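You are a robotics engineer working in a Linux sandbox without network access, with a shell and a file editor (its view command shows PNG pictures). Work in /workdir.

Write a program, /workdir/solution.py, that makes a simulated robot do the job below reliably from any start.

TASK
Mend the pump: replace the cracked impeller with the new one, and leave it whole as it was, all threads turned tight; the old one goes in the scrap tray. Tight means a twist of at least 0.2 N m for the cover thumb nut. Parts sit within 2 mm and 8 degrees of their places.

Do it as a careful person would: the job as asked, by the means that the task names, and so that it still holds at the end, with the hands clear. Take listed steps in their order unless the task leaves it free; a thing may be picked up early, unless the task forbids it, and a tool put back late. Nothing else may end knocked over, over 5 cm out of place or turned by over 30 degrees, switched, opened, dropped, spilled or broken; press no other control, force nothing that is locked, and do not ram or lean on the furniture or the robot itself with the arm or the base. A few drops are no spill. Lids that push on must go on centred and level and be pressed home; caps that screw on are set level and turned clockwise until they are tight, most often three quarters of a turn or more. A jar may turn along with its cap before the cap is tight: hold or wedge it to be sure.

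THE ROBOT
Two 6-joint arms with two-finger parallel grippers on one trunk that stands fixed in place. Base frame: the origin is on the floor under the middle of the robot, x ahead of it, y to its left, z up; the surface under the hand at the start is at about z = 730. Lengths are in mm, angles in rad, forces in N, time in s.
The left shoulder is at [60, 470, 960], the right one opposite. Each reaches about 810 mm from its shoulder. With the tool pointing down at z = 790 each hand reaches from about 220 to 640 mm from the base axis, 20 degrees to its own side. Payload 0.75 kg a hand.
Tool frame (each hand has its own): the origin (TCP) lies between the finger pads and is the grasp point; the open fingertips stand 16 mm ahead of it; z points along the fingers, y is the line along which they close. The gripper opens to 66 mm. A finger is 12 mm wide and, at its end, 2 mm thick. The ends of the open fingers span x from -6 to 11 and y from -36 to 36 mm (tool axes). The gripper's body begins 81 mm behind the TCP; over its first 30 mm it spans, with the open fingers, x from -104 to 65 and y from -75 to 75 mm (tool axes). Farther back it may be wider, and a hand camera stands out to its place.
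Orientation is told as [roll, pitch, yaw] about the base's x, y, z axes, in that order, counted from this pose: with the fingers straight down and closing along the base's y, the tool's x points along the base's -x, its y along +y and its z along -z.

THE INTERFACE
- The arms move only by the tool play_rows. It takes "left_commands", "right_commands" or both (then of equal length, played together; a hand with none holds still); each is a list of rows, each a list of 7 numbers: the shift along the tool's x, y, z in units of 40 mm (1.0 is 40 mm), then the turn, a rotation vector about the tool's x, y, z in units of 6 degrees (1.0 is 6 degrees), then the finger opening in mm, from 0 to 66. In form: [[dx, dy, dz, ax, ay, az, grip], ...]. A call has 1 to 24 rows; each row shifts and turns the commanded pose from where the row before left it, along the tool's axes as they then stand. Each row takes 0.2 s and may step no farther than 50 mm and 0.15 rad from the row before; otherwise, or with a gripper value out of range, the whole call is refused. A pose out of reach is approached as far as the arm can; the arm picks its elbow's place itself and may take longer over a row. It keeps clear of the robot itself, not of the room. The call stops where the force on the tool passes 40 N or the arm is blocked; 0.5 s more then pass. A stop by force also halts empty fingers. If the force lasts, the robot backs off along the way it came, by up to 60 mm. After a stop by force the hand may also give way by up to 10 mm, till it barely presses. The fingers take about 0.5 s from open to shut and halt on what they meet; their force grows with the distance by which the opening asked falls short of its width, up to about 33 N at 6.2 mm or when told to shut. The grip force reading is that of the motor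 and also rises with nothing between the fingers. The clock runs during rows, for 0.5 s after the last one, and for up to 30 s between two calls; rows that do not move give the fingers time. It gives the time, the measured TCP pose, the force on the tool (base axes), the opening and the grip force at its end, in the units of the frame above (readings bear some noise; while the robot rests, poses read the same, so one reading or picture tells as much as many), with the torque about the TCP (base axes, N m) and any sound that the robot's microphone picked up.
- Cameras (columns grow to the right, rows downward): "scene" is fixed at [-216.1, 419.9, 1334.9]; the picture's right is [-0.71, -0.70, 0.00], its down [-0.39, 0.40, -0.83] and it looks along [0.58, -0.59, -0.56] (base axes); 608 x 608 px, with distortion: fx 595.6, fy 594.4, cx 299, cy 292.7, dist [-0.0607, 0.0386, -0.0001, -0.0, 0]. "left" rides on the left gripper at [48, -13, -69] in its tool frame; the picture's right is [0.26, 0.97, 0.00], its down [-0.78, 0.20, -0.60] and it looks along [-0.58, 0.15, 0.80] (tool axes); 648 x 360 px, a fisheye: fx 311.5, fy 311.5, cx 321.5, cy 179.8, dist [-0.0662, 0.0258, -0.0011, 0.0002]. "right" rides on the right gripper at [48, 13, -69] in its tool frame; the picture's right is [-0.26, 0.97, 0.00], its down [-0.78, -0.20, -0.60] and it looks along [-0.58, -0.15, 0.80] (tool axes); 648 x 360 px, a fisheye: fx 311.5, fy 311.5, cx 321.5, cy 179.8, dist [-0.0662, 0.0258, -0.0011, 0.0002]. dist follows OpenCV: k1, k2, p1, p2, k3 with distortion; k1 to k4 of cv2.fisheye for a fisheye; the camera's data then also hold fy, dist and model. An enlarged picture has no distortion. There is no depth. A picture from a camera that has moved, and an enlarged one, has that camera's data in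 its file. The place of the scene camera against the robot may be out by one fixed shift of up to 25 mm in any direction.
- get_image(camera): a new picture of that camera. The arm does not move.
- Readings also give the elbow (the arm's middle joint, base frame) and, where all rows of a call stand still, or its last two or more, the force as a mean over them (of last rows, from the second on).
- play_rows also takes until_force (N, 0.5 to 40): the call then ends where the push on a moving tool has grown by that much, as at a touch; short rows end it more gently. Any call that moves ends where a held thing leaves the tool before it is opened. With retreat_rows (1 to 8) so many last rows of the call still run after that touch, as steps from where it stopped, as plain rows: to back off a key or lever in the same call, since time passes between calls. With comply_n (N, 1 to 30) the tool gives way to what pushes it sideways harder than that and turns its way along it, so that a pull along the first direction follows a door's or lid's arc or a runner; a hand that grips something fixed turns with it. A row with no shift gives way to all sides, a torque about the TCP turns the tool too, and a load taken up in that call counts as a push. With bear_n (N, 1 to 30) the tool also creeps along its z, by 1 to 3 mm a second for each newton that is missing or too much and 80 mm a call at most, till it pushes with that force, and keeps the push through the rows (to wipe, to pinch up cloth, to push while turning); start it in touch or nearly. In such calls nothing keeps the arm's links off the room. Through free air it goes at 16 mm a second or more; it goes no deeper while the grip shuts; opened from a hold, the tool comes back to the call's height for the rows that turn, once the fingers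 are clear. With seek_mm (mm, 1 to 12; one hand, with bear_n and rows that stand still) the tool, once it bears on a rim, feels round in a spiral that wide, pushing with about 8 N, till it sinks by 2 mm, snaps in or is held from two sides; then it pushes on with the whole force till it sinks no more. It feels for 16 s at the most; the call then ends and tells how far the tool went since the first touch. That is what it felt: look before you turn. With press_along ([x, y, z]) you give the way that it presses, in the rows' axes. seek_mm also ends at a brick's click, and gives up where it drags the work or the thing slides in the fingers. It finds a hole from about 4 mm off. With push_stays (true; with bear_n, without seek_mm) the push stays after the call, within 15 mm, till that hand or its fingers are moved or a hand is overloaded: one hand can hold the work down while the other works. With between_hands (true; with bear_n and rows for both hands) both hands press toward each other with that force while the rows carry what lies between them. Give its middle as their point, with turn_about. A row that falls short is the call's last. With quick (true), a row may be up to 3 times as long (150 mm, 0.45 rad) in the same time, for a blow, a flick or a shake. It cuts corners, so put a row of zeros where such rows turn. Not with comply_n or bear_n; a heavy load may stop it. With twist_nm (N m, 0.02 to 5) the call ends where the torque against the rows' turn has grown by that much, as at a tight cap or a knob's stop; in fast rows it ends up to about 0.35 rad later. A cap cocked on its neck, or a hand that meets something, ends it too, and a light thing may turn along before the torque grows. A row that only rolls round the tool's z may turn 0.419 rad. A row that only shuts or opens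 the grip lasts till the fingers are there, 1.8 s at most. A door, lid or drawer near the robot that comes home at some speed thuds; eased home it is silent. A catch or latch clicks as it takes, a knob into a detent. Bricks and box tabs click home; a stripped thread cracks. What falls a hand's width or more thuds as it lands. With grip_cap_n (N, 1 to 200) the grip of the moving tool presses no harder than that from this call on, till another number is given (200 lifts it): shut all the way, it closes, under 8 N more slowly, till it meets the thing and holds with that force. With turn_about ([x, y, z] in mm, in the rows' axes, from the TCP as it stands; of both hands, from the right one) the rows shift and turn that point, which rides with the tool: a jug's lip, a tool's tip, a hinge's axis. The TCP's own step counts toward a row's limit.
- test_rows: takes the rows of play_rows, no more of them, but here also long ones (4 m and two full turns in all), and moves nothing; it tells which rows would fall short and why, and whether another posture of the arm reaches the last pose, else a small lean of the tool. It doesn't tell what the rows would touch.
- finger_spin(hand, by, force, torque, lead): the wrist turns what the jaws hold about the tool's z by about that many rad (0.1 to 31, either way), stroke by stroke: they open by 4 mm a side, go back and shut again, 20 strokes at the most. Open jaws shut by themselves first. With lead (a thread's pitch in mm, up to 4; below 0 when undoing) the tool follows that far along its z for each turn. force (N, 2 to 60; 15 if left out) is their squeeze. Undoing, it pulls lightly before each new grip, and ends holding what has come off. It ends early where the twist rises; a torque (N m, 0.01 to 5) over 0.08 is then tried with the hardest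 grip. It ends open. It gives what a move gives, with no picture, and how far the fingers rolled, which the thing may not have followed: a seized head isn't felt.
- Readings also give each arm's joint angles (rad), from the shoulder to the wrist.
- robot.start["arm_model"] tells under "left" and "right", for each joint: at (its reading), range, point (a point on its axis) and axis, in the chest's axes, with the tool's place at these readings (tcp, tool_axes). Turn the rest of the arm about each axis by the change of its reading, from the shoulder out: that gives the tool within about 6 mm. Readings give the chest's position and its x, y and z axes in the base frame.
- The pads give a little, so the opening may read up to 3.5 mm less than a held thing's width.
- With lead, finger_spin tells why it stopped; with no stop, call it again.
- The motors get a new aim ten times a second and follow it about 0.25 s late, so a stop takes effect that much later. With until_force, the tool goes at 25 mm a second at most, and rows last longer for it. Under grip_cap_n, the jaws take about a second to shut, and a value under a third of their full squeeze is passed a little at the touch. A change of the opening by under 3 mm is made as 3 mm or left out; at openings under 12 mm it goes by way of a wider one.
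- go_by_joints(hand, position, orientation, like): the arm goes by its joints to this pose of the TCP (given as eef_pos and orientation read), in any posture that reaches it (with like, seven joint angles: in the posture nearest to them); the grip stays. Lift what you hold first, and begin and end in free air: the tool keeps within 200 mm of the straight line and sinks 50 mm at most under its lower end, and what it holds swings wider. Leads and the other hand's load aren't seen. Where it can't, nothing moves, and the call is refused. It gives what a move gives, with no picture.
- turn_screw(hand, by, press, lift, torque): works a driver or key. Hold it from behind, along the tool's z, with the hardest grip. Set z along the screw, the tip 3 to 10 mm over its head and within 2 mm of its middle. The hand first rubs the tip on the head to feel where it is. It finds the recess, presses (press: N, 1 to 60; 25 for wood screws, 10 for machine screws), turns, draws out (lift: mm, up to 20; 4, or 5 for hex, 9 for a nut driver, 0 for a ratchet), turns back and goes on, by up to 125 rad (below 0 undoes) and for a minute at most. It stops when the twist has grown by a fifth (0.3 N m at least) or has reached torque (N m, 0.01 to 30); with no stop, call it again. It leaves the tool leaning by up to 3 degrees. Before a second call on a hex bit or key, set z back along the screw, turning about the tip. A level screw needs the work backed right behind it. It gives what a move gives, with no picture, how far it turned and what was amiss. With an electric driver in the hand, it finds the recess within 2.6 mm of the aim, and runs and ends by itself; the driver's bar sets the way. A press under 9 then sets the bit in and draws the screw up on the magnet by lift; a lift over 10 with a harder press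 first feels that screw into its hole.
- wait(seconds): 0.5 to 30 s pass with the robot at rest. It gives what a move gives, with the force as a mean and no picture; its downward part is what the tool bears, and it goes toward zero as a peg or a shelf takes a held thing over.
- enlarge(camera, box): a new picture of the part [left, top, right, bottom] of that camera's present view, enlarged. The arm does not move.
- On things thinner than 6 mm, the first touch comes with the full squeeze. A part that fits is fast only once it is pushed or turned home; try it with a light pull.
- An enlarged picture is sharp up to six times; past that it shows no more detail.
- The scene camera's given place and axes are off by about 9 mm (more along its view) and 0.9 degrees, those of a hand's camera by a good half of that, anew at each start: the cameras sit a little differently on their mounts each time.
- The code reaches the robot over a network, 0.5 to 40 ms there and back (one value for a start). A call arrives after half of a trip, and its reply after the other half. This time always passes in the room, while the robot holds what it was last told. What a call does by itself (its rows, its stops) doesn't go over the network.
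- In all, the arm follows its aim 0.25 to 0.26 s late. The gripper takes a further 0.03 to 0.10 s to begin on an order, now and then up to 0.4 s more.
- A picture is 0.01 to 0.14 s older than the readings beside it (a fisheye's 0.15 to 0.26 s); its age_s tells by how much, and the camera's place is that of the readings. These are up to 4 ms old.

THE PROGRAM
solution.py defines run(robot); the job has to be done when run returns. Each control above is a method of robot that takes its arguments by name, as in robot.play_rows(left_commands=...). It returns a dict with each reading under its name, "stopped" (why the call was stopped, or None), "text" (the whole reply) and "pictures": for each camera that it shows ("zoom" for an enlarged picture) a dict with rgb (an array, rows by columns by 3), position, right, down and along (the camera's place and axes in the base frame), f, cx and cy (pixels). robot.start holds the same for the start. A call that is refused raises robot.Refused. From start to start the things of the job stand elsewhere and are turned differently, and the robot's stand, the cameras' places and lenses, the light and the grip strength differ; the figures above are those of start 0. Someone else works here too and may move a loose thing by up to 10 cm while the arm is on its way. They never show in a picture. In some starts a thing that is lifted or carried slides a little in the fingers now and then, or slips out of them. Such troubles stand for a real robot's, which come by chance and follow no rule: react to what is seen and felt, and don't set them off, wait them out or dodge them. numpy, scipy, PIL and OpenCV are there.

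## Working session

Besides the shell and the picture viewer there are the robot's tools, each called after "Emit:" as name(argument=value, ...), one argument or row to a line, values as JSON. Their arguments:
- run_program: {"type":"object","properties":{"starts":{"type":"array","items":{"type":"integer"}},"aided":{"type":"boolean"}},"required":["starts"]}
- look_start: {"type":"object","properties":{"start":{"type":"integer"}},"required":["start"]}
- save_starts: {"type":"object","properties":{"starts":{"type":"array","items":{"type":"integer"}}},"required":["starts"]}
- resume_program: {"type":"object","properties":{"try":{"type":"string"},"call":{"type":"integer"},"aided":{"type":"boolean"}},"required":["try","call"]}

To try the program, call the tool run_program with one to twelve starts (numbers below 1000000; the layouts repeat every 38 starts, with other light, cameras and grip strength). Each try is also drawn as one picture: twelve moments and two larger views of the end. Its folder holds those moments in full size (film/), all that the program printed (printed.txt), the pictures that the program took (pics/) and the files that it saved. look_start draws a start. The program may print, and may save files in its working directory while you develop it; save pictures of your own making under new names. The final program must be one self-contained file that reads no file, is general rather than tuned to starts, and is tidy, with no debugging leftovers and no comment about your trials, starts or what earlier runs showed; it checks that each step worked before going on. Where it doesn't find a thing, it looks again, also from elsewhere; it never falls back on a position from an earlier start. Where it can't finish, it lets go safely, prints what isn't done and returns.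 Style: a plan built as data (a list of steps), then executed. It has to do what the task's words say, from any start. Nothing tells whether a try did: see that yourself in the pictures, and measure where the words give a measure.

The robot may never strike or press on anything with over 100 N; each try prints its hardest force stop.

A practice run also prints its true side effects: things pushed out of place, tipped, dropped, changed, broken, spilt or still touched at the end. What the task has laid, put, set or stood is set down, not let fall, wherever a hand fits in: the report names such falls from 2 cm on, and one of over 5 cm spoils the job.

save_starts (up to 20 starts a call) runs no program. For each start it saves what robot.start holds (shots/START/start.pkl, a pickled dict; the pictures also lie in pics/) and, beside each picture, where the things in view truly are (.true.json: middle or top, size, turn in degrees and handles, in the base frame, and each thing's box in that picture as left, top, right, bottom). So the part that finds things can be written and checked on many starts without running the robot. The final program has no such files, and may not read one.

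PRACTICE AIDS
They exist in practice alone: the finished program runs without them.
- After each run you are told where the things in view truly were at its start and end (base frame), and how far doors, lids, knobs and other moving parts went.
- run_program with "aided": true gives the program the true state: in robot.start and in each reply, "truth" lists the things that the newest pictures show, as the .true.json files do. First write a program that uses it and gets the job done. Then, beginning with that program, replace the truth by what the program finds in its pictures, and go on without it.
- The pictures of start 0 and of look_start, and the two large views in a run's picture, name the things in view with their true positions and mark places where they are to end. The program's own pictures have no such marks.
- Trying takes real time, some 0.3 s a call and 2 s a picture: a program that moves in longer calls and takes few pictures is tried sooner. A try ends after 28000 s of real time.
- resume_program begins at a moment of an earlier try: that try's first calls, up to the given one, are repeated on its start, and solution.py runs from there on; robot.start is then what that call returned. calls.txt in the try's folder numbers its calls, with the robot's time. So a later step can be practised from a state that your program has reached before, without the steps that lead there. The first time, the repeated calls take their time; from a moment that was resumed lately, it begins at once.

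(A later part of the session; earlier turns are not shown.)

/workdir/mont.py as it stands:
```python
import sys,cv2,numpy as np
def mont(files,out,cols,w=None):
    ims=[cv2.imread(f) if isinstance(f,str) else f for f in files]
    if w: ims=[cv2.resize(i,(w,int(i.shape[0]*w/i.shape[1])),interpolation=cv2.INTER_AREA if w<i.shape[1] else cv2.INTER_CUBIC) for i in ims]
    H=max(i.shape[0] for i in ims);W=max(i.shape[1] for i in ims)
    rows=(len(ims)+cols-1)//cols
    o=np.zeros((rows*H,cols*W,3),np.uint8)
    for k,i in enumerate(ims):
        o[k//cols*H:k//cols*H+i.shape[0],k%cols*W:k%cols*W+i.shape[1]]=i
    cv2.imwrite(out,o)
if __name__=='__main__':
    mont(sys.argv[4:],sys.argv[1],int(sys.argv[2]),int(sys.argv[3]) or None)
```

View /workdir/v/a.png

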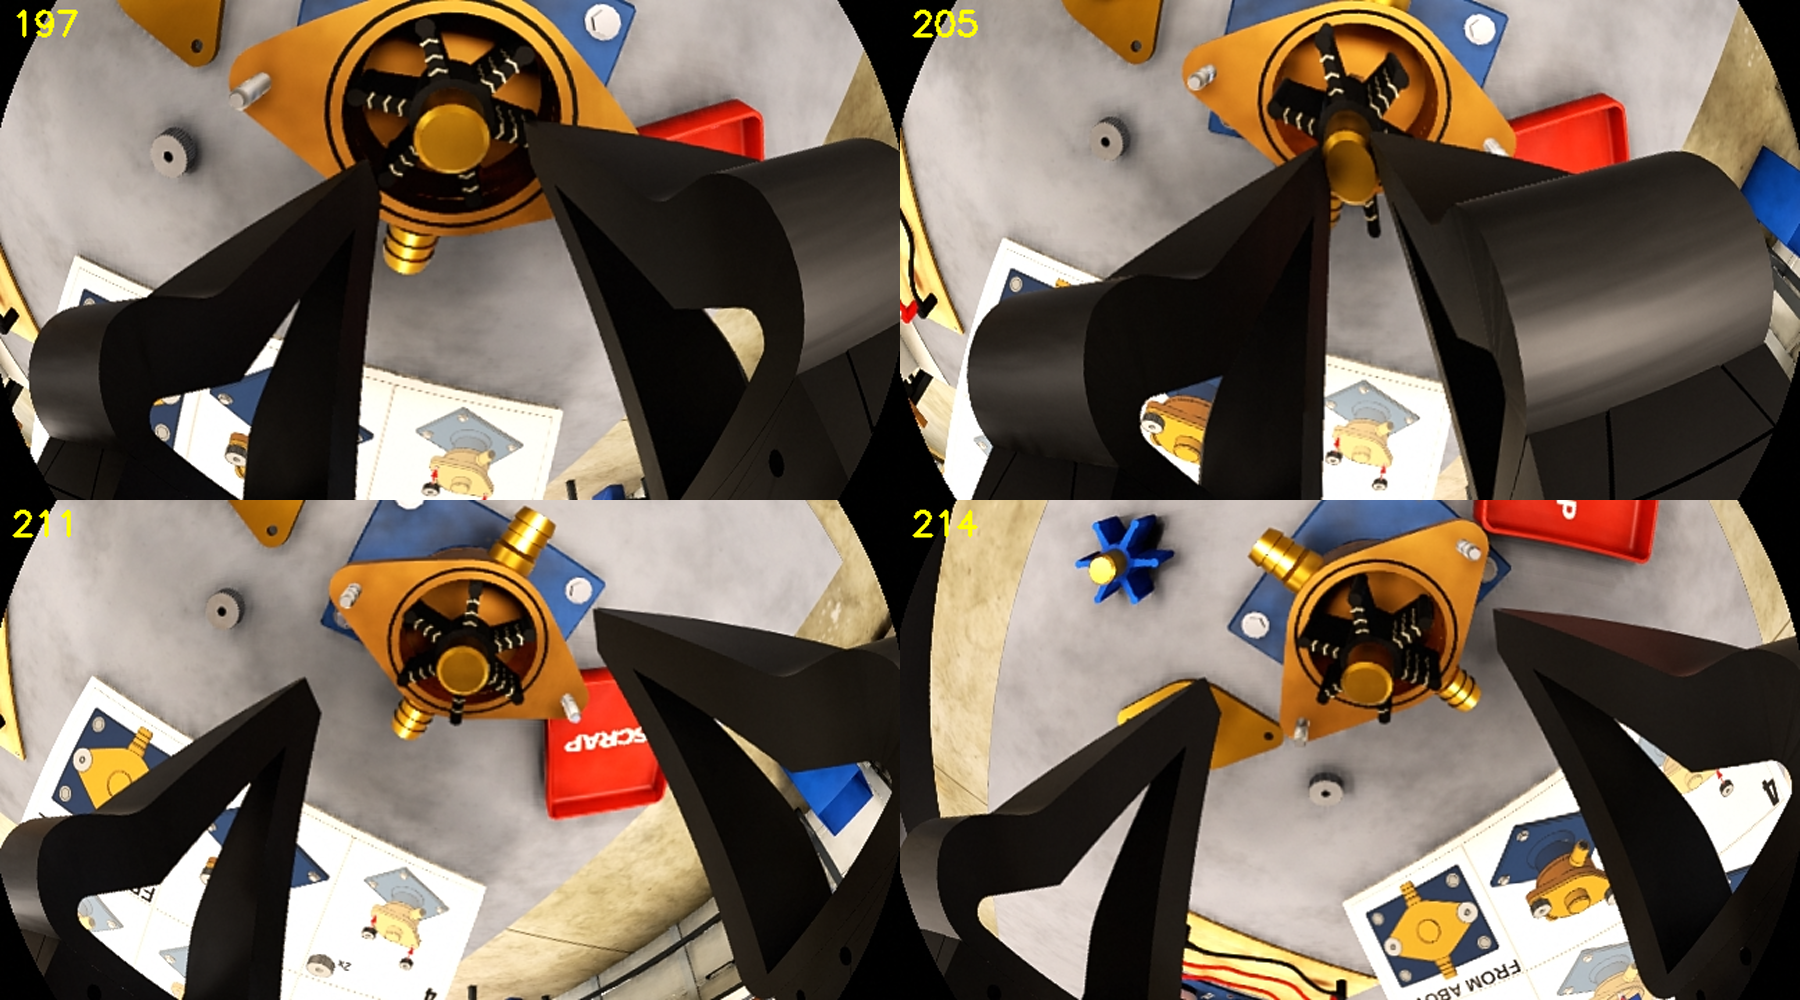

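```bash
cd /workdir && for s in 7 1 0; do echo == $s; grep -n " hold \|grip cov\|grip new\|grip crack\| down \|pull" runs/022_start$s/dev.txt | cut -c1-200 | head -42; done
```

```text
== 7
75:[87 170s] pull 5.22 T(450,-52,834 y39 t0) F=[-1.9, -2.0, -3.4] M=[0.13, -0.1, -0.02] open=24.3 ff=32.9 lag=[ -0. -36.   7.   1.  -6.  -5.]
76:[91 174s] r hold left thumb nut 0.83/156 waist [ 1.1 -0.   9.3] change [-0.1 -0.7  0.2] (443.8,-51.3,846.9 y0.0 t1.6) T(449,-52,854 y39 t1) open 24.3
80:[95 182s] r hold left thumb nut 0.70/158 waist [ 1.2 -0.   9. ] change [ 0.  -0.2  0.2] (305.9,-59.5,758.9 y-150.4 t1.0) T(311,-60,766 y-111 t0) open 24.3
82:[97 185s] down left thumb nut -0.55 F=[-4.4, -7.2, 4.7] M=[-0.15, 0.1, -0.01] open=24.3 ff=32.8 lag=[ 4. 13. -9. 10. -4. -5.]
112:[143 274s] pull 2.12 T(449,-159,830 y41 t1) F=[1.8, 0.7, -5.4] M=[0.07, -0.23, 0.04] open=24.5 ff=32.8 lag=[  2. -32.  -2.   1.   6.  -2.]
116:[150 287s] pull 3.7 T(450,-159,833 y2 t1) F=[2.7, 2.3, -5.3] M=[0.13, -0.13, 0.01] open=24.3 ff=32.9 lag=[ -1. -29.  -2.  -0.   1.  -1.]
117:[154 291s] r hold right thumb nut 0.87/158 waist [ 1.6 -0.1  9.5] change [-0.  -1.3 -0.3] (442.7,-160.4,842.1 y0.4 t2.6) T(449,-162,849 y2 t2) open 24.3
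121:[160 302s] r hold right thumb nut 0.80/160 waist [ 2.1 -0.1  8.9] change [ 0.1 -0.2  0. ] (513.9,-238.4,755.6 y149.8 t0.4) T(519,-239,762 y151 t1) open 24.3
123:[162 305s] down right thumb nut 0.23 F=[-9.6, -4.6, 8.0] M=[-0.08, 0.19, -0.01] open=24.3 ff=33.4 lag=[ -0.  14.   2. -10. -14.   9.]
131:[175 323s] grip cover F=[7.4, 6.0, 4.4] M=[-0.2, 0.43, -0.02] open=29.5 ff=33.4 lag=[ 2. -6.  1. -1. -4.  6.]
132:[179 327s] r hold cover 0.85/164 waist [ 2.2  0.  11.3] change [ 0.  -1.2 -0.1] (440.5,-107.4,836.4 y0.1 t1.5) T(446,-108,847 y0 t1) open 29.5
135:[184 334s] r hold cover 0.90/176 waist [ 1.9  0.  15.1] change [ 0.2  0.6 -3.8] (410.4,-251.9,752.9 y-56.6 t0.4) T(416,-253,763 y-56 t0) open 29.4
137:[186 338s] down cover 0.72 F=[-1.5, -0.9, 5.7] M=[0.1, 0.35, 0.09] open=29.5 ff=32.7 lag=[ -0.  16.   7.  -6. -17.  14.]
146:[201 356s] grip cracked impeller F=[4.0, 2.6, 1.3] M=[-0.03, 0.09, 0.0] open=16.1 ff=33.1 lag=[  0. -13.   6.   2.  -6.   2.]
== 1
64:[61 133s] pull 6.49 T(450,49,835 y39 t0) F=[-0.6, 1.2, -5.2] M=[-0.21, -0.13, 0.01] open=24.1 ff=33.2 lag=[ -0. -43.   7.  -0.  -6.   1.]
65:[65 137s] l hold left thumb nut 0.76/153 waist [-0.   0.2 12.1] change [ 0.   0.  -0.1] (446.9,31.6,847.1 y0.1 t0.3) T(449,49,854 y38 t1) open 24.1
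69:[70 147s] l hold left thumb nut 0.71/147 waist [ 0.1 -0.  14. ] change [-0.1  1.1  0.2] (307.5,22.1,754.2 y179.6 t1.0) T(310,38,760 y-143 t2) open 24.1
71:[72 150s] down left thumb nut -0.04 F=[-5.0, 6.7, 6.6] M=[0.21, 0.11, -0.03] open=24.1 ff=32.9 lag=[-4. 15. -1.  3. -5. -1.]
101:[123 245s] pull 2.66 T(449,-59,831 y39 t1) F=[0.4, 0.8, -6.8] M=[0.16, -0.21, -0.01] open=24.1 ff=33.1 lag=[  1. -39.  -4.  -4.   7.  -1.]
105:[130 258s] pull 3.54 T(450,-60,832 y3 t1) F=[1.3, 1.3, -6.8] M=[0.24, -0.17, 0.01] open=24.5 ff=33.0 lag=[  1. -44.   6.  -1.  -2.  -1.]
106:[134 262s] r hold right thumb nut 0.76/140 waist [ 0.9  0.1 19.1] change [ 0.3 -0.9 -0.1] (446.4,-77.9,833.5 y0.2 t1.4) T(448,-60,840 y7 t6) open 24.3
110:[139 271s] r hold right thumb nut 0.70/140 waist [ 1.1  0.2 18.5] change [ 0.  -0.1  0.1] (457.7,-172.6,759.2 y-150.1 t0.3) T(462,-156,765 y-142 t5) open 24.1
112:[141 275s] down right thumb nut 1.6 F=[-10.7, -6.7, 8.9] M=[-0.09, 0.2, 0.03] open=24.1 ff=33.2 lag=[ -5.  19.  -3.  -5. -10.   4.]
120:[154 290s] grip cover F=[2.6, 3.9, -0.2] M=[-0.21, 0.09, -0.01] open=29.1 ff=33.2 lag=[ -1. -11.   2.  -1.  -4.   3.]
121:[158 295s] r hold cover 0.84/187 waist [ 1.5 -0.  11.7] change [-0.3 -6.6  0.1] (446.7,-23.0,837.6 y-0.0 t4.7) T(448,-7,848 y0 t5) open 29.1
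124:[163 301s] r hold cover 0.88/198 waist [ 1.7 -0.2 11.8] change [ 0.1 -0.4 -0.3] (366.7,-187.2,756.3 y0.6 t0.4) T(370,-171,766 y0 t1) open 29.1
126:[165 305s] down cover -0.1 F=[-7.1, -5.3, 5.4] M=[-0.32, 0.14, -0.08] open=29.1 ff=32.9 lag=[  2.  17.  -6.  -7. -12.  11.]
134:[183 329s] grip cracked impeller F=[-2.2, 3.4, 0.1] M=[-0.1, -0.02, -0.02] open=16.3 ff=33.2 lag=[ 0. -9. 12.  0. -9.  0.]
135:[187 334s] l hold cracked impeller 0.73/268 waist [ 2.6  0.  13. ] change [ 0.1 -4.2  0.4] (446.4,-19.1,833.1 y-0.5 t2.2) T(448,-1,856 y0 t2) open 16.7
138:[191 338s] l hold cracked impeller 0.75/266 waist [ 2.7  0.  12.9] change [ 0.  -0.1  0. ] (425.3,102.0,849.0 y2.1 t0.9) T(427,119,871 y2 t0) open 16.7
145:[196 344s] l hold cracked impeller 0.70/265 waist [ 2.8 -0.1 12.8] change [ 0.1 -0.2  3.2] (398.1,127.9,864.6 y-1.9 t8.5) T(403,143,885 y-2 t9) open 16.7
150:[199 348s] l hold cracked impeller 0.72/244 waist [ 2.8 -0.  12.6] change [0.1 0.  0.1] (375.6,105.0,847.5 y-13.4 t0.1) T(378,122,869 y-13 t0) open 16.7
157:[202 352s] l hold cracked impeller 0.78/264 waist [ 2.7 -0.  13.4] change [ 0.  -0.1 -0.1] (419.6,115.0,845.9 y2.1 t0.3) T(422,132,868 y2 t1) open 16.7
164:[207 358s] l hold cracked impeller 0.71/263 waist [ 2.8 -0.1 13. ] change [-0.2  0.   0.1] (396.4,139.2,861.5 y-1.2 t8.4) T(401,154,883 y-1 t9) open 16.7
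169:[210 362s] l hold cracked impeller 0.77/264 waist [ 2.6 -0.2 12.9] change [-0.1  0.3  0.1] (367.2,103.3,847.0 y0.2 t0.2) T(369,120,869 y0 t0) open 16.7
176:[215 368s] l hold cracked impeller 0.79/265 waist [ 2.8 -0.  12.8] change [ 0.2 -0.4 -0.1] (344.4,131.3,864.3 y-7.0 t8.2) T(349,146,885 y-7 t9) open 16.7
179:[218 373s] l hold cracked impeller 0.73/261 waist [ 2.7 -0.  13. ] change [-0.1  0.1  0.1] (336.2,86.6,864.2 y73.0 t8.5) T(341,105,885 y73 t9) open 16.7
182:[221 380s] l hold cracked impeller 0.81/263 waist [ 2.7 -0.1 13. ] change [ 0.  -0.2  0.1] (387.3,132.7,859.0 y-87.1 t8.4) T(388,147,880 y-87 t10) open 16.7
189:[224 386s] l hold cracked impeller 0.77/265 waist [ 2.7  0.  13.1] change [ 0.   0.1 -0.1] (433.2,115.0,845.6 y2.0 t0.2) T(436,132,867 y2 t1) open 16.7
196:[229 392s] l hold cracked impeller 0.74/264 waist [ 2.7 -0.  13.1] change [-0.1  0.2  0.1] (408.1,138.0,861.1 y-0.9 t8.6) T(412,153,882 y-1 t9) open 16.7
202:[232 396s] l hold cracked impeller 0.78/262 waist [ 2.7 -0.1 13. ] change [-0.1 -0.1  0. ] (383.0,103.8,847.9 y1.6 t0.3) T(385,121,869 y2 t0) open 16.7
== 0
78:[74 162s] pull 4.65 T(349,99,833 y43 t0) F=[-0.4, 0.7, -5.2] M=[-0.13, -0.18, -0.01] open=24.8 ff=33.4 lag=[  2. -32.  -2.   2.  -2.   3.]
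79:[78 166s] l hold left thumb nut 0.77/159 waist [ 0.3 -0.  10.5] change [-0.   0.2  0.1] (344.7,105.8,844.0 y0.0 t0.8) T(348,101,850 y43 t1) open 24.8
83:[82 173s] l hold left thumb nut 0.74/158 waist [ 0.2 -0.1 10.3] change [ 0. -1.  0.] (431.1,243.4,756.1 y-90.0 t0.8) T(435,238,761 y-47 t1) open 24.8
85:[84 176s] down left thumb nut 2.15 F=[-6.1, 3.6, 9.6] M=[0.19, 0.18, -0.04] open=24.8 ff=33.2 lag=[-6. 19. -5. -1. -9. -2.]
115:[139 276s] pull 4.33 T(350,-9,832 y43 t1) F=[-1.8, -2.7, -4.4] M=[0.22, -0.16, 0.0] open=24.8 ff=33.1 lag=[ -1. -23.  -1.   1.   1.  -4.]
116:[143 280s] r hold right thumb nut 0.91/156 waist [ 0.7 -0.3 12.1] change [-0.1  0.6 -0.4] (343.1,-8.9,837.1 y0.4 t1.5) T(347,-14,845 y43 t3) open 24.8
120:[149 291s] r hold right thumb nut 0.73/157 waist [ 1.1 -0.2 11. ] change [ 0.1 -1.7  0. ] (415.7,-84.0,762.8 y-179.8 t1.7) T(419,-88,768 y-137 t2) open 24.8
122:[151 295s] down right thumb nut 1.15 F=[2.1, 3.6, 13.1] M=[-0.34, 0.15, -0.02] open=24.8 ff=32.9 lag=[-2. 23.  4. -8. -3. -5.]
130:[164 311s] grip cover F=[-0.9, -1.5, -0.7] M=[-0.02, 0.01, 0.0] open=29.6 ff=32.4 lag=[-0. -8. -0.  4.  1. -3.]
131:[168 316s] r hold cover 0.77/175 waist [ 2.7 -0.1  9.9] change [-0.   0.8  0.7] (344.9,48.6,838.7 y-0.8 t2.5) T(348,43,849 y0 t1) open 29.6
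134:[173 322s] r hold cover 0.82/175 waist [ 3.4 -0.1  9.9] change [-0.3 -0.9 -0.7] (341.1,-116.2,755.6 y30.6 t1.1) T(345,-119,764 y31 t2) open 29.6
136:[175 326s] down cover 2.06 F=[-6.4, -7.8, 7.9] M=[-0.02, 0.12, -0.01] open=29.6 ff=33.1 lag=[-2. 18.  0. -0. -5. -6.]
144:[191 348s] grip cracked impeller F=[2.3, -3.3, 2.7] M=[0.1, 0.18, 0.04] open=16.0 ff=33.0 lag=[ 1. -5.  3.  5. -4. -2.]
145:[195 354s] l hold cracked impeller 0.73/241 waist [ 2.1 -0.1 11. ] change [-0.3 -1.2 -0.2] (345.2,52.4,835.3 y0.1 t0.3) T(349,48,858 y0 t0) open 16.3
148:[199 358s] l hold cracked impeller 0.71/241 waist [ 2.2 -0.1 11. ] change [-0.1 -0.3  0. ] (334.3,197.0,850.4 y14.5 t0.5) T(337,192,871 y14 t0) open 16.3
151:[202 362s] l hold cracked impeller 0.74/243 waist [ 2.1 -0.1 10.5] change [0.1 0.6 0. ] (337.0,200.7,761.8 y14.8 t0.2) T(341,195,783 y15 t1) open 16.3
153:[204 365s] down cracked impeller 1.19 F=[-0.7, 0.2, 10.7] M=[0.43, 0.11, 0.05] open=16.3 ff=32.8 lag=[  1.  16.   9.   0. -13.  -4.]
163:[222 393s] grip new impeller F=[2.3, 1.9, 0.9] M=[-0.09, 0.18, 0.05] open=17.0 ff=2.6 lag=[  1.   1.  -1. -14.   3.  11.]
164:[226 398s] r hold new impeller 0.63/229 waist [-0.7 -0.7 13.9] change [-0.9  2.8 -1.8] (270.5,-197.5,844.7 y-19.7 t3.1) T(274,-204,869 y-141 t1) open 16.7
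167:[230 404s] r hold new impeller 0.55/227 waist [-1.1 -0.7 14.9] change [-0.1  1.3 -1.6] (345.4,48.1,821.5 y-58.4 t2.2) T(346,42,847 y179 t3) open 16.3
182:[250 430s] r hold new impeller 0.51/241 waist [ 0.6 -0.5 12. ] change [-0.4 -3.9  1.6] (347.0,51.4,798.5 y-61.6 t4.3) T(349,43,822 y178 t6) open 17.3
184:[253 435s] r hold new impeller 0.68/269 waist [ 1.6 -0.3 10.5] change [ 0.3 -1.6  0.3] (346.2,51.1,818.5 y-61.7 t5.7) T(349,43,841 y178 t6) open 17.3
199:[272 460s] r hold new impeller 0.35/160 waist [ 1.6 -0.2 10.3] change [-0.  -0.2 -0.1] (347.5,50.9,781.0 y-59.9 t0.6) T(350,45,804 y-180 t0) open 17.7
210:[289 481s] grip cover F=[-3.4, -3.8, 0.5] M=[0.13, -0.13, -0.09] open=29.6 ff=32.4 lag=[-2. -3. -0. -4.  3.  2.]
211:[293 486s] r hold cover 0.78/168 waist [ 2.3 -0.1 10.3] change [-0.  -0.4  0.2] (341.5,-116.6,841.5 y30.1 t1.4) T(345,-120,852 y30 t1) open 29.6
214:[297 491s] r hold cover 0.78/161 waist [ 2.2 -0.1 10.3] change [-0.   0.7  0. ] (296.0,77.8,846.0 y-0.5 t1.2) T(299,73,857 y-1 t1) open 29.6
216:[301 495s] r hold cover 0.75/180 waist [ 2.4 -0.1 10.4] change [-0.2 -0.3 -0.5] (346.8,50.4,839.2 y0.2 t0.4) T(350,46,850 y0 t0) open 29.6
222:[308 504s] r hold cover 0.83/177 waist [ 2.2 -0.1 10.2] change [0.1 0.6 0.7] (346.7,50.9,826.9 y-0.8 t0.6) T(350,46,837 y-1 t0) open 29.6
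224:[311 507s] r hold cover 0.85/178 waist [ 2.2 -0.1 10. ] change [0.  0.3 0.3] (346.7,50.9,834.0 y-1.1 t1.2) T(351,46,844 y-1 t0) open 29.6
241:[329 530s] r hold cover 0.80/154 waist [ 2.5 -0.1 10.1] change [ 0.2  0.9 -0.2] (346.5,50.0,810.6 y-0.1 t0.6) T(350,46,821 y0 t0) open 29.6
253:[351 559s] l hold left thumb nut 0.81/165 waist [0.5 0.1 9.1] change [ 0.   0.6 -0.1] (425.8,245.7,841.7 y-90.2 t2.1) T(430,240,848 y-48 t2) open 24.8
256:[356 566s] l hold left thumb nut 0.81/163 waist [0.5 0.1 9.2] change [-0.  -0.6 -0.1] (348.3,102.5,841.4 y4.1 t0.4) T(352,97,848 y46 t0) open 24.8
261:[363 574s] l hold left thumb nut 0.86/162 waist [0.6 0.1 9.1] change [-0.1  0.2  0. ] (347.9,103.6,827.7 y3.9 t0.7) T(352,98,834 y46 t1) open 24.8
263:[366 576s] l hold left thumb nut 0.82/162 waist [0.6 0.1 9. ] change [-0.  0.  0.] (345.7,104.0,831.7 y3.9 t0.3) T(350,99,839 y46 t1) open 24.8
269:[374 585s] l hold left thumb nut 0.87/161 waist [0.6 0.1 9. ] change [-0.  -1.3 -0.1] (347.8,103.0,827.4 y4.4 t0.5) T(352,97,834 y47 t1) open 24.8
271:[377 588s] l hold left thumb nut 0.82/160 waist [ 0.9 -0.   8.6] change [-0.1  0.2  0.1] (346.2,103.9,832.0 y4.0 t0.8) T(350,99,838 y46 t1) open 24.8
328:[470 720s] r hold right thumb nut 0.95/156 waist [-0.3 -0.1 10.8] change [0.  0.1 0.3] (410.9,-84.3,843.3 y179.5 t1.6) T(414,-88,850 y-137 t2) open 24.1
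331:[475 730s] r hold right thumb nut 0.90/149 waist [-0.7 -0.2 11.6] change [-0.   0.7  0.1] (347.1,-3.2,840.2 y37.1 t1.1) T(351,-8,848 y80 t0) open 24.1
337:[487 744s] r hold right thumb nut 0.88/152 waist [-0.7 -0.2 11.5] change [0.  0.6 0.1] (346.9,-1.7,826.7 y36.8 t1.1) T(351,-7,834 y80 t1) open 24.1
339:[490 746s] r hold right thumb nut 0.91/151 waist [-0.7 -0.2 11.6] change [-0.  -0.3  0.1] (346.8,-2.1,832.4 y36.7 t0.4) T(351,-7,840 y80 t1) open 24.1
345:[498 756s] r hold right thumb nut 0.89/153 waist [-0.7 -0.2 11.4] change [ 0.  -0.5  0.1] (348.1,-1.5,826.6 y36.7 t0.6) T(352,-6,834 y81 t1) open 24.1
347:[501 758s] r hold right thumb nut 0.92/152 waist [-0.9 -0.3 11.7] change [ 0.  -0.8  0.2] (347.4,-2.4,833.7 y36.6 t0.6) T(352,-7,841 y81 t1) open 24.1
```

```bash
cd /workdir && ls runs/022_start0/state*; python mont.py v/a.png 2 900 runs/022_start0/fit0168.jpg runs/022_start0/fit0179.jpg runs/022_start0/fit0297.jpg runs/022_start0/fit0301.jpg runs/022_start0/fit0226.jpg runs/022_start0/fit0230.jpg; sed -n 128,143p runs/022_start0/dev.txt | cut -c1-200;  sed -n 205,245p runs/022_start0/dev.txt | cut -c1-220
```

```text
runs/022_start0/state143.pkl
runs/022_start0/state155.pkl
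runs/022_start0/state179.pkl
runs/022_start0/state208.pkl
runs/022_start0/state276.pkl
runs/022_start0/state33.pkl
runs/022_start0/state333.pkl
runs/022_start0/state453.pkl
runs/022_start0/state555.pkl
runs/022_start0/state556.pkl
runs/022_start0/state78.pkl
runs/022_start0/state88.pkl
[162 307s] r pump OK 0.83/238 arm [-0.5  0.6  0.1 -0.2 -0.   0.1]  
[163 309s]    settled 0 [-0.47 -0.78  0.23] [ 0.08  0.04 -0.02]
[164 311s] grip cover F=[-0.9, -1.5, -0.7] M=[-0.02, 0.01, 0.0] open=29.6 ff=32.4 lag=[-0. -8. -0.  4.  1. -3.]
[168 316s] r hold cover 0.77/175 waist [ 2.7 -0.1  9.9] change [-0.   0.8  0.7] (344.9,48.6,838.7 y-0.8 t2.5) T(348,43,849 y0 t1) open 29.6
[168 316s] r pump no 0.45/81 arm [ 0.2 -0.   0.   0.   0.1 -0. ]  
[168 316s] choose cover 4.92 ('right', array([ 341.46, -114.83,  730.  ]))
[173 322s] r hold cover 0.82/175 waist [ 3.4 -0.1  9.9] change [-0.3 -0.9 -0.7] (341.1,-116.2,755.6 y30.6 t1.1) T(345,-119,764 y31 t2) open 29.6
[173 322s] r pump no 0.45/382 arm [ 0.3  0.8  0.8 -0.2  0.1 -0.1]  
[175 326s] down cover 2.06 F=[-6.4, -7.8, 7.9] M=[-0.02, 0.12, -0.01] open=29.6 ff=33.1 lag=[-2. 18.  0. -0. -5. -6.]
[179 330s] r pump no 0.52/409 arm [ 0.5  0.8  0.5 -0.3  0.1 -0.1]  
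[179 330s] r resight cover OK 1.00/142 arm [-0.1  0.1  1.3 -0.1 -0.  -0. ] (343.9,-110.7,730.1 y30.2 t0.0) T(347,-114,741 y30 t0)
[179 330s] DONE lay the cover aside cpu 38.85
[179 330s] choose cracked impeller 3.6 ('left', array([335.96, 199.51, 733.91]))
[184 340s] l pump OK 0.78/711 arm [-0.6  0.2  0.2  0.5 -0.1 -0.1]  
[187 343s] l pump OK 0.78/764 arm [-0.2 -0.3  0.3  0.2 -0.  -0.1]  
[190 347s]    settled 2 [ 0.75 -0.16  0.53] [-0.54 -0.46 -0.01]
[281 471s] r pump OK 0.66/336 arm [ 0.7  0.6 -0.2 -0.2  0.  -0.1]  
[281 471s] r resight cover OK 0.95/135 arm [ 0.  -0.   0.1 -0.  -0.  -0. ] (343.0,-111.1,730.2 y30.2 t0.0) T(347,-114,741 y30 t0)
[284 475s] r pump OK 0.66/432 arm [0.2 0.1 0.2 0.  0.  0. ]  
[284 475s] r resight cover OK 0.89/172 arm [-0.  -0.   0.1 -0.  -0.   0. ] (343.1,-111.3,730.2 y30.3 t0.1) T(347,-114,741 y30 t0)
[288 480s]    settled 3 [-0.39 -0.46  0.37] [ 0.11 -0.48 -0.26]
[289 481s] grip cover F=[-3.4, -3.8, 0.5] M=[0.13, -0.13, -0.09] open=29.6 ff=32.4 lag=[-2. -3. -0. -4.  3.  2.]
[293 486s] r hold cover 0.78/168 waist [ 2.3 -0.1 10.3] change [-0.  -0.4  0.2] (341.5,-116.6,841.5 y30.1 t1.4) T(345,-120,852 y30 t1) open 29.6
[293 486s] r pump no 0.52/277 arm [-0.2  0.3 -0.2 -0.  -0.1 -0.1]  
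[293 486s] choose cover 2.87 ('right', array([346.46,  50.17, 810.  ]))
[297 491s] r hold cover 0.78/161 waist [ 2.2 -0.1 10.3] change [-0.   0.7  0. ] (296.0,77.8,846.0 y-0.5 t1.2) T(299,73,857 y-1 t1) open 29.6
[297 491s] r pump no 0.33/780 arm [-0.4  0.3 -0.1  0.  -0.1  0. ]  
[301 495s] r hold cover 0.75/180 waist [ 2.4 -0.1 10.4] change [-0.2 -0.3 -0.5] (346.8,50.4,839.2 y0.2 t0.4) T(350,46,850 y0 t0) open 29.6
[301 495s] r pump no 0.03/474 arm [-0.   0.1  0.  -0.  -0.   0. ]  
[303 498s]    settled 1 [-0.14  0.06 -1.03] [-0.07 -0.23  0.21]
[304 500s]   lower 17.64 [ 0.26  0.36 17.64  0.17  0.17 -0.21] T(350,46,838 y-1 t0) F=[-2.0, -3.6, 1.4] M=[-0.25, 0.19, 0.0] open=29.6 ff=33.1 lag=[ 2.  4.  3.  3. -6. -1.]
[305 501s]   lower 16.84 [ 0.05  0.66 16.84  0.17  0.17 -0.21] T(350,46,837 y-1 t0) F=[-2.2, -5.0, 3.7] M=[-0.14, 0.24, 0.06] open=29.6 ff=32.7 lag=[  2.   6.   7.   3. -12.  -1.]
[306 503s]   lower 16.74 [ 0.25  0.75 16.74  0.17  0.17 -0.21] T(350,46,837 y-1 t0) F=[0.5, 0.6, 10.2] M=[-0.32, 0.31, 0.09] open=29.6 ff=33.1 lag=[  2.   8.  11.   3. -19.  -1.]
[308 504s] r hold cover 0.83/177 waist [ 2.2 -0.1 10.2] change [0.1 0.6 0.7] (346.7,50.9,826.9 y-0.8 t0.6) T(350,46,837 y-1 t0) open 29.6
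[308 504s] r pump no 0.53/89 arm [-0.2 -0.  -0.1 -0.1  0.  -0. ]  
[311 507s] r hold cover 0.85/178 waist [ 2.2 -0.1 10. ] change [0.  0.3 0.3] (346.7,50.9,834.0 y-1.1 t1.2) T(351,46,844 y-1 t0) open 29.6
[311 507s] r pump no 0.73/52 arm [-0.2  0.  -0.1 -0.1 -0.   0. ]  
[313 510s]    settled 1 [-0.03 -0.34  0.55] [ 0.03 -0.15  0.04]
[314 511s]   lower 16.98 [-0.15  0.08 16.98  0.12  0.07 -0.03] T(350,46,837 y0 t1) F=[0.7, 1.5, 0.0] M=[-0.29, 0.12, 0.02] open=29.6 ff=32.9 lag=[  2.  -1.  11.   5. -12.  -6.]
[315 512s]   lower 14.78 [-0.35 -0.33 14.78  0.12  0.07 -0.03] T(350,45,835 y0 t1) F=[0.2, -0.6, 1.0] M=[-0.22, 0.08, 0.06] open=29.6 ff=33.0 lag=[  2.   1.   8.   5. -10.  -6.]
[316 514s]   lower 13.47 [-0.06  0.16 13.47  0.12  0.07 -0.03] T(350,46,834 y0 t1) F=[-0.9, -1.9, 0.4] M=[-0.29, 0.16, -0.06] open=29.6 ff=32.9 lag=[  2.  -0.  11.   5. -14.  -6.]
[317 515s]   lower 11.31 [-0.02  0.12 11.31  0.32 -0.05 -0.03] T(350,46,832 y0 t1) F=[0.5, 0.4, 0.9] M=[-0.3, 0.17, -0.06] open=29.6 ff=32.7 lag=[ 3.  5.  7.  5. -9. -5.]
[318 516s]   lower 10.97 [ 0.43  0.25 10.97  0.13  0.08 -0.43] T(350,46,831 y0 t1) F=[-7.2, -15.0, -1.2] M=[-0.05, 0.06, -0.1] open=29.6 ff=33.4 lag=[  2.  -0.   1.   6. -17. -13.]
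[319 518s]   lower 8.99 [ 0.05  0.17  8.99  0.23  0.01 -0.2 ] T(350,46,829 y0 t1) F=[0.8, 0.4, 1.8] M=[-0.38, 0.1, -0.06] open=29.6 ff=32.2 lag=[  2.   3.  11.   5. -13.  -9.]
[320 519s]   lower 8.59 [-0.05  0.17  8.59  0.22  0.01 -0.08] T(350,46,829 y0 t1) F=[0.5, 1.1, 1.9] M=[-0.37, 0.14, -0.01] open=29.6 ff=33.3 lag=[  2.   3.  10.   5. -12.  -6.]
[321 520s]   lower 6.47 [0.13 0.21 6.47 0.12 0.06 0.03] T(350,46,827 y0 t1) F=[-2.1, -4.1, 0.0] M=[-0.27, 0.12, 0.0] open=29.6 ff=33.1 lag=[  2.   1.  13.   4. -17.  -4.]
[322 522s]   lower 6.17 [0.13 0.21 6.17 0.12 0.06 0.03] T(350,46,826 y0 t1) F=[-1.3, -1.4, 0.5] M=[-0.36, 0.13, -0.04] open=29.6 ff=33.1 lag=[  2.   1.  15.   4. -17.  -4.]
[323 523s]   lower 4.4 [ 0.15  0.28  4.4   0.34 -0.    0.05] T(350,46,825 y0 t1) F=[0.6, 1.8, 2.1] M=[-0.34, 0.14, -0.03] open=29.6 ff=32.8 lag=[  2.   4.   9.   3. -11.  -2.]
[324 524s]   lower 4.05 [ 0.53  0.42  4.05  0.24  0.39 -0.35] T(350,46,824 y0 t1) F=[-10.0, -18.2, 0.3] M=[0.04, 0.02, -0.11] open=29.6 ff=33.0 lag=[  4.  -2.   4.  -1. -20.  -4.]
[325 526s]   lower 2.36 [ 0.08  0.2   2.36  0.18  0.17 -0.23] T(350,46,823 y0 t1) F=[-0.7, -0.2, 1.9] M=[-0.26, 0.19, -0.06] open=29.6 ff=32.7 lag=[  2.   2.  15.   3. -18.  -5.]
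[326 527s]   lower 1.86 [ 0.08  0.2   1.86  0.18  0.17 -0.23] T(350,46,822 y0 t1) F=[-1.4, -2.2, 1.6] M=[-0.34, 0.14, -0.02] open=29.6 ff=32.7 lag=[  2.   1.  14.   3. -16.  -5.]
[327 529s]   lower 0.9 [ 0.22  0.27  0.9   0.38  0.05 -0.28] T(350,46,821 y0 t0) F=[2.1, 1.7, 3.5] M=[-0.43, 0.19, -0.04] open=29.6 ff=33.0 lag=[  2.   6.   9.   3. -12.  -6.]
[329 530s] r hold cover 0.80/154 waist [ 2.5 -0.1 10.1] change [ 0.2  0.9 -0.2] (346.5,50.0,810.6 y-0.1 t0.6) T(350,46,821 y0 t0) open 29.6
[329 530s] r pump no 0.27/175 arm [-0.3 -0.1 -0.1 -0.1  0.  -0. ]  
[333 534s] r pump OK 0.92/185 arm [ 0.2  0.   0.6 -0.1 -0.1  0.1]  
[333 534s] r seated cover [-0.03 -0.08  0.15  0.17  0.3   0.16] OK 0.97/123 arm [-0.  0.  0.  0.  0. -0.] (346.4,50.1,810.1 y0.2 t0.3) T(350,46,821 y0 t0)
[333 534s] DONE fit the cover cpu 58.19
```

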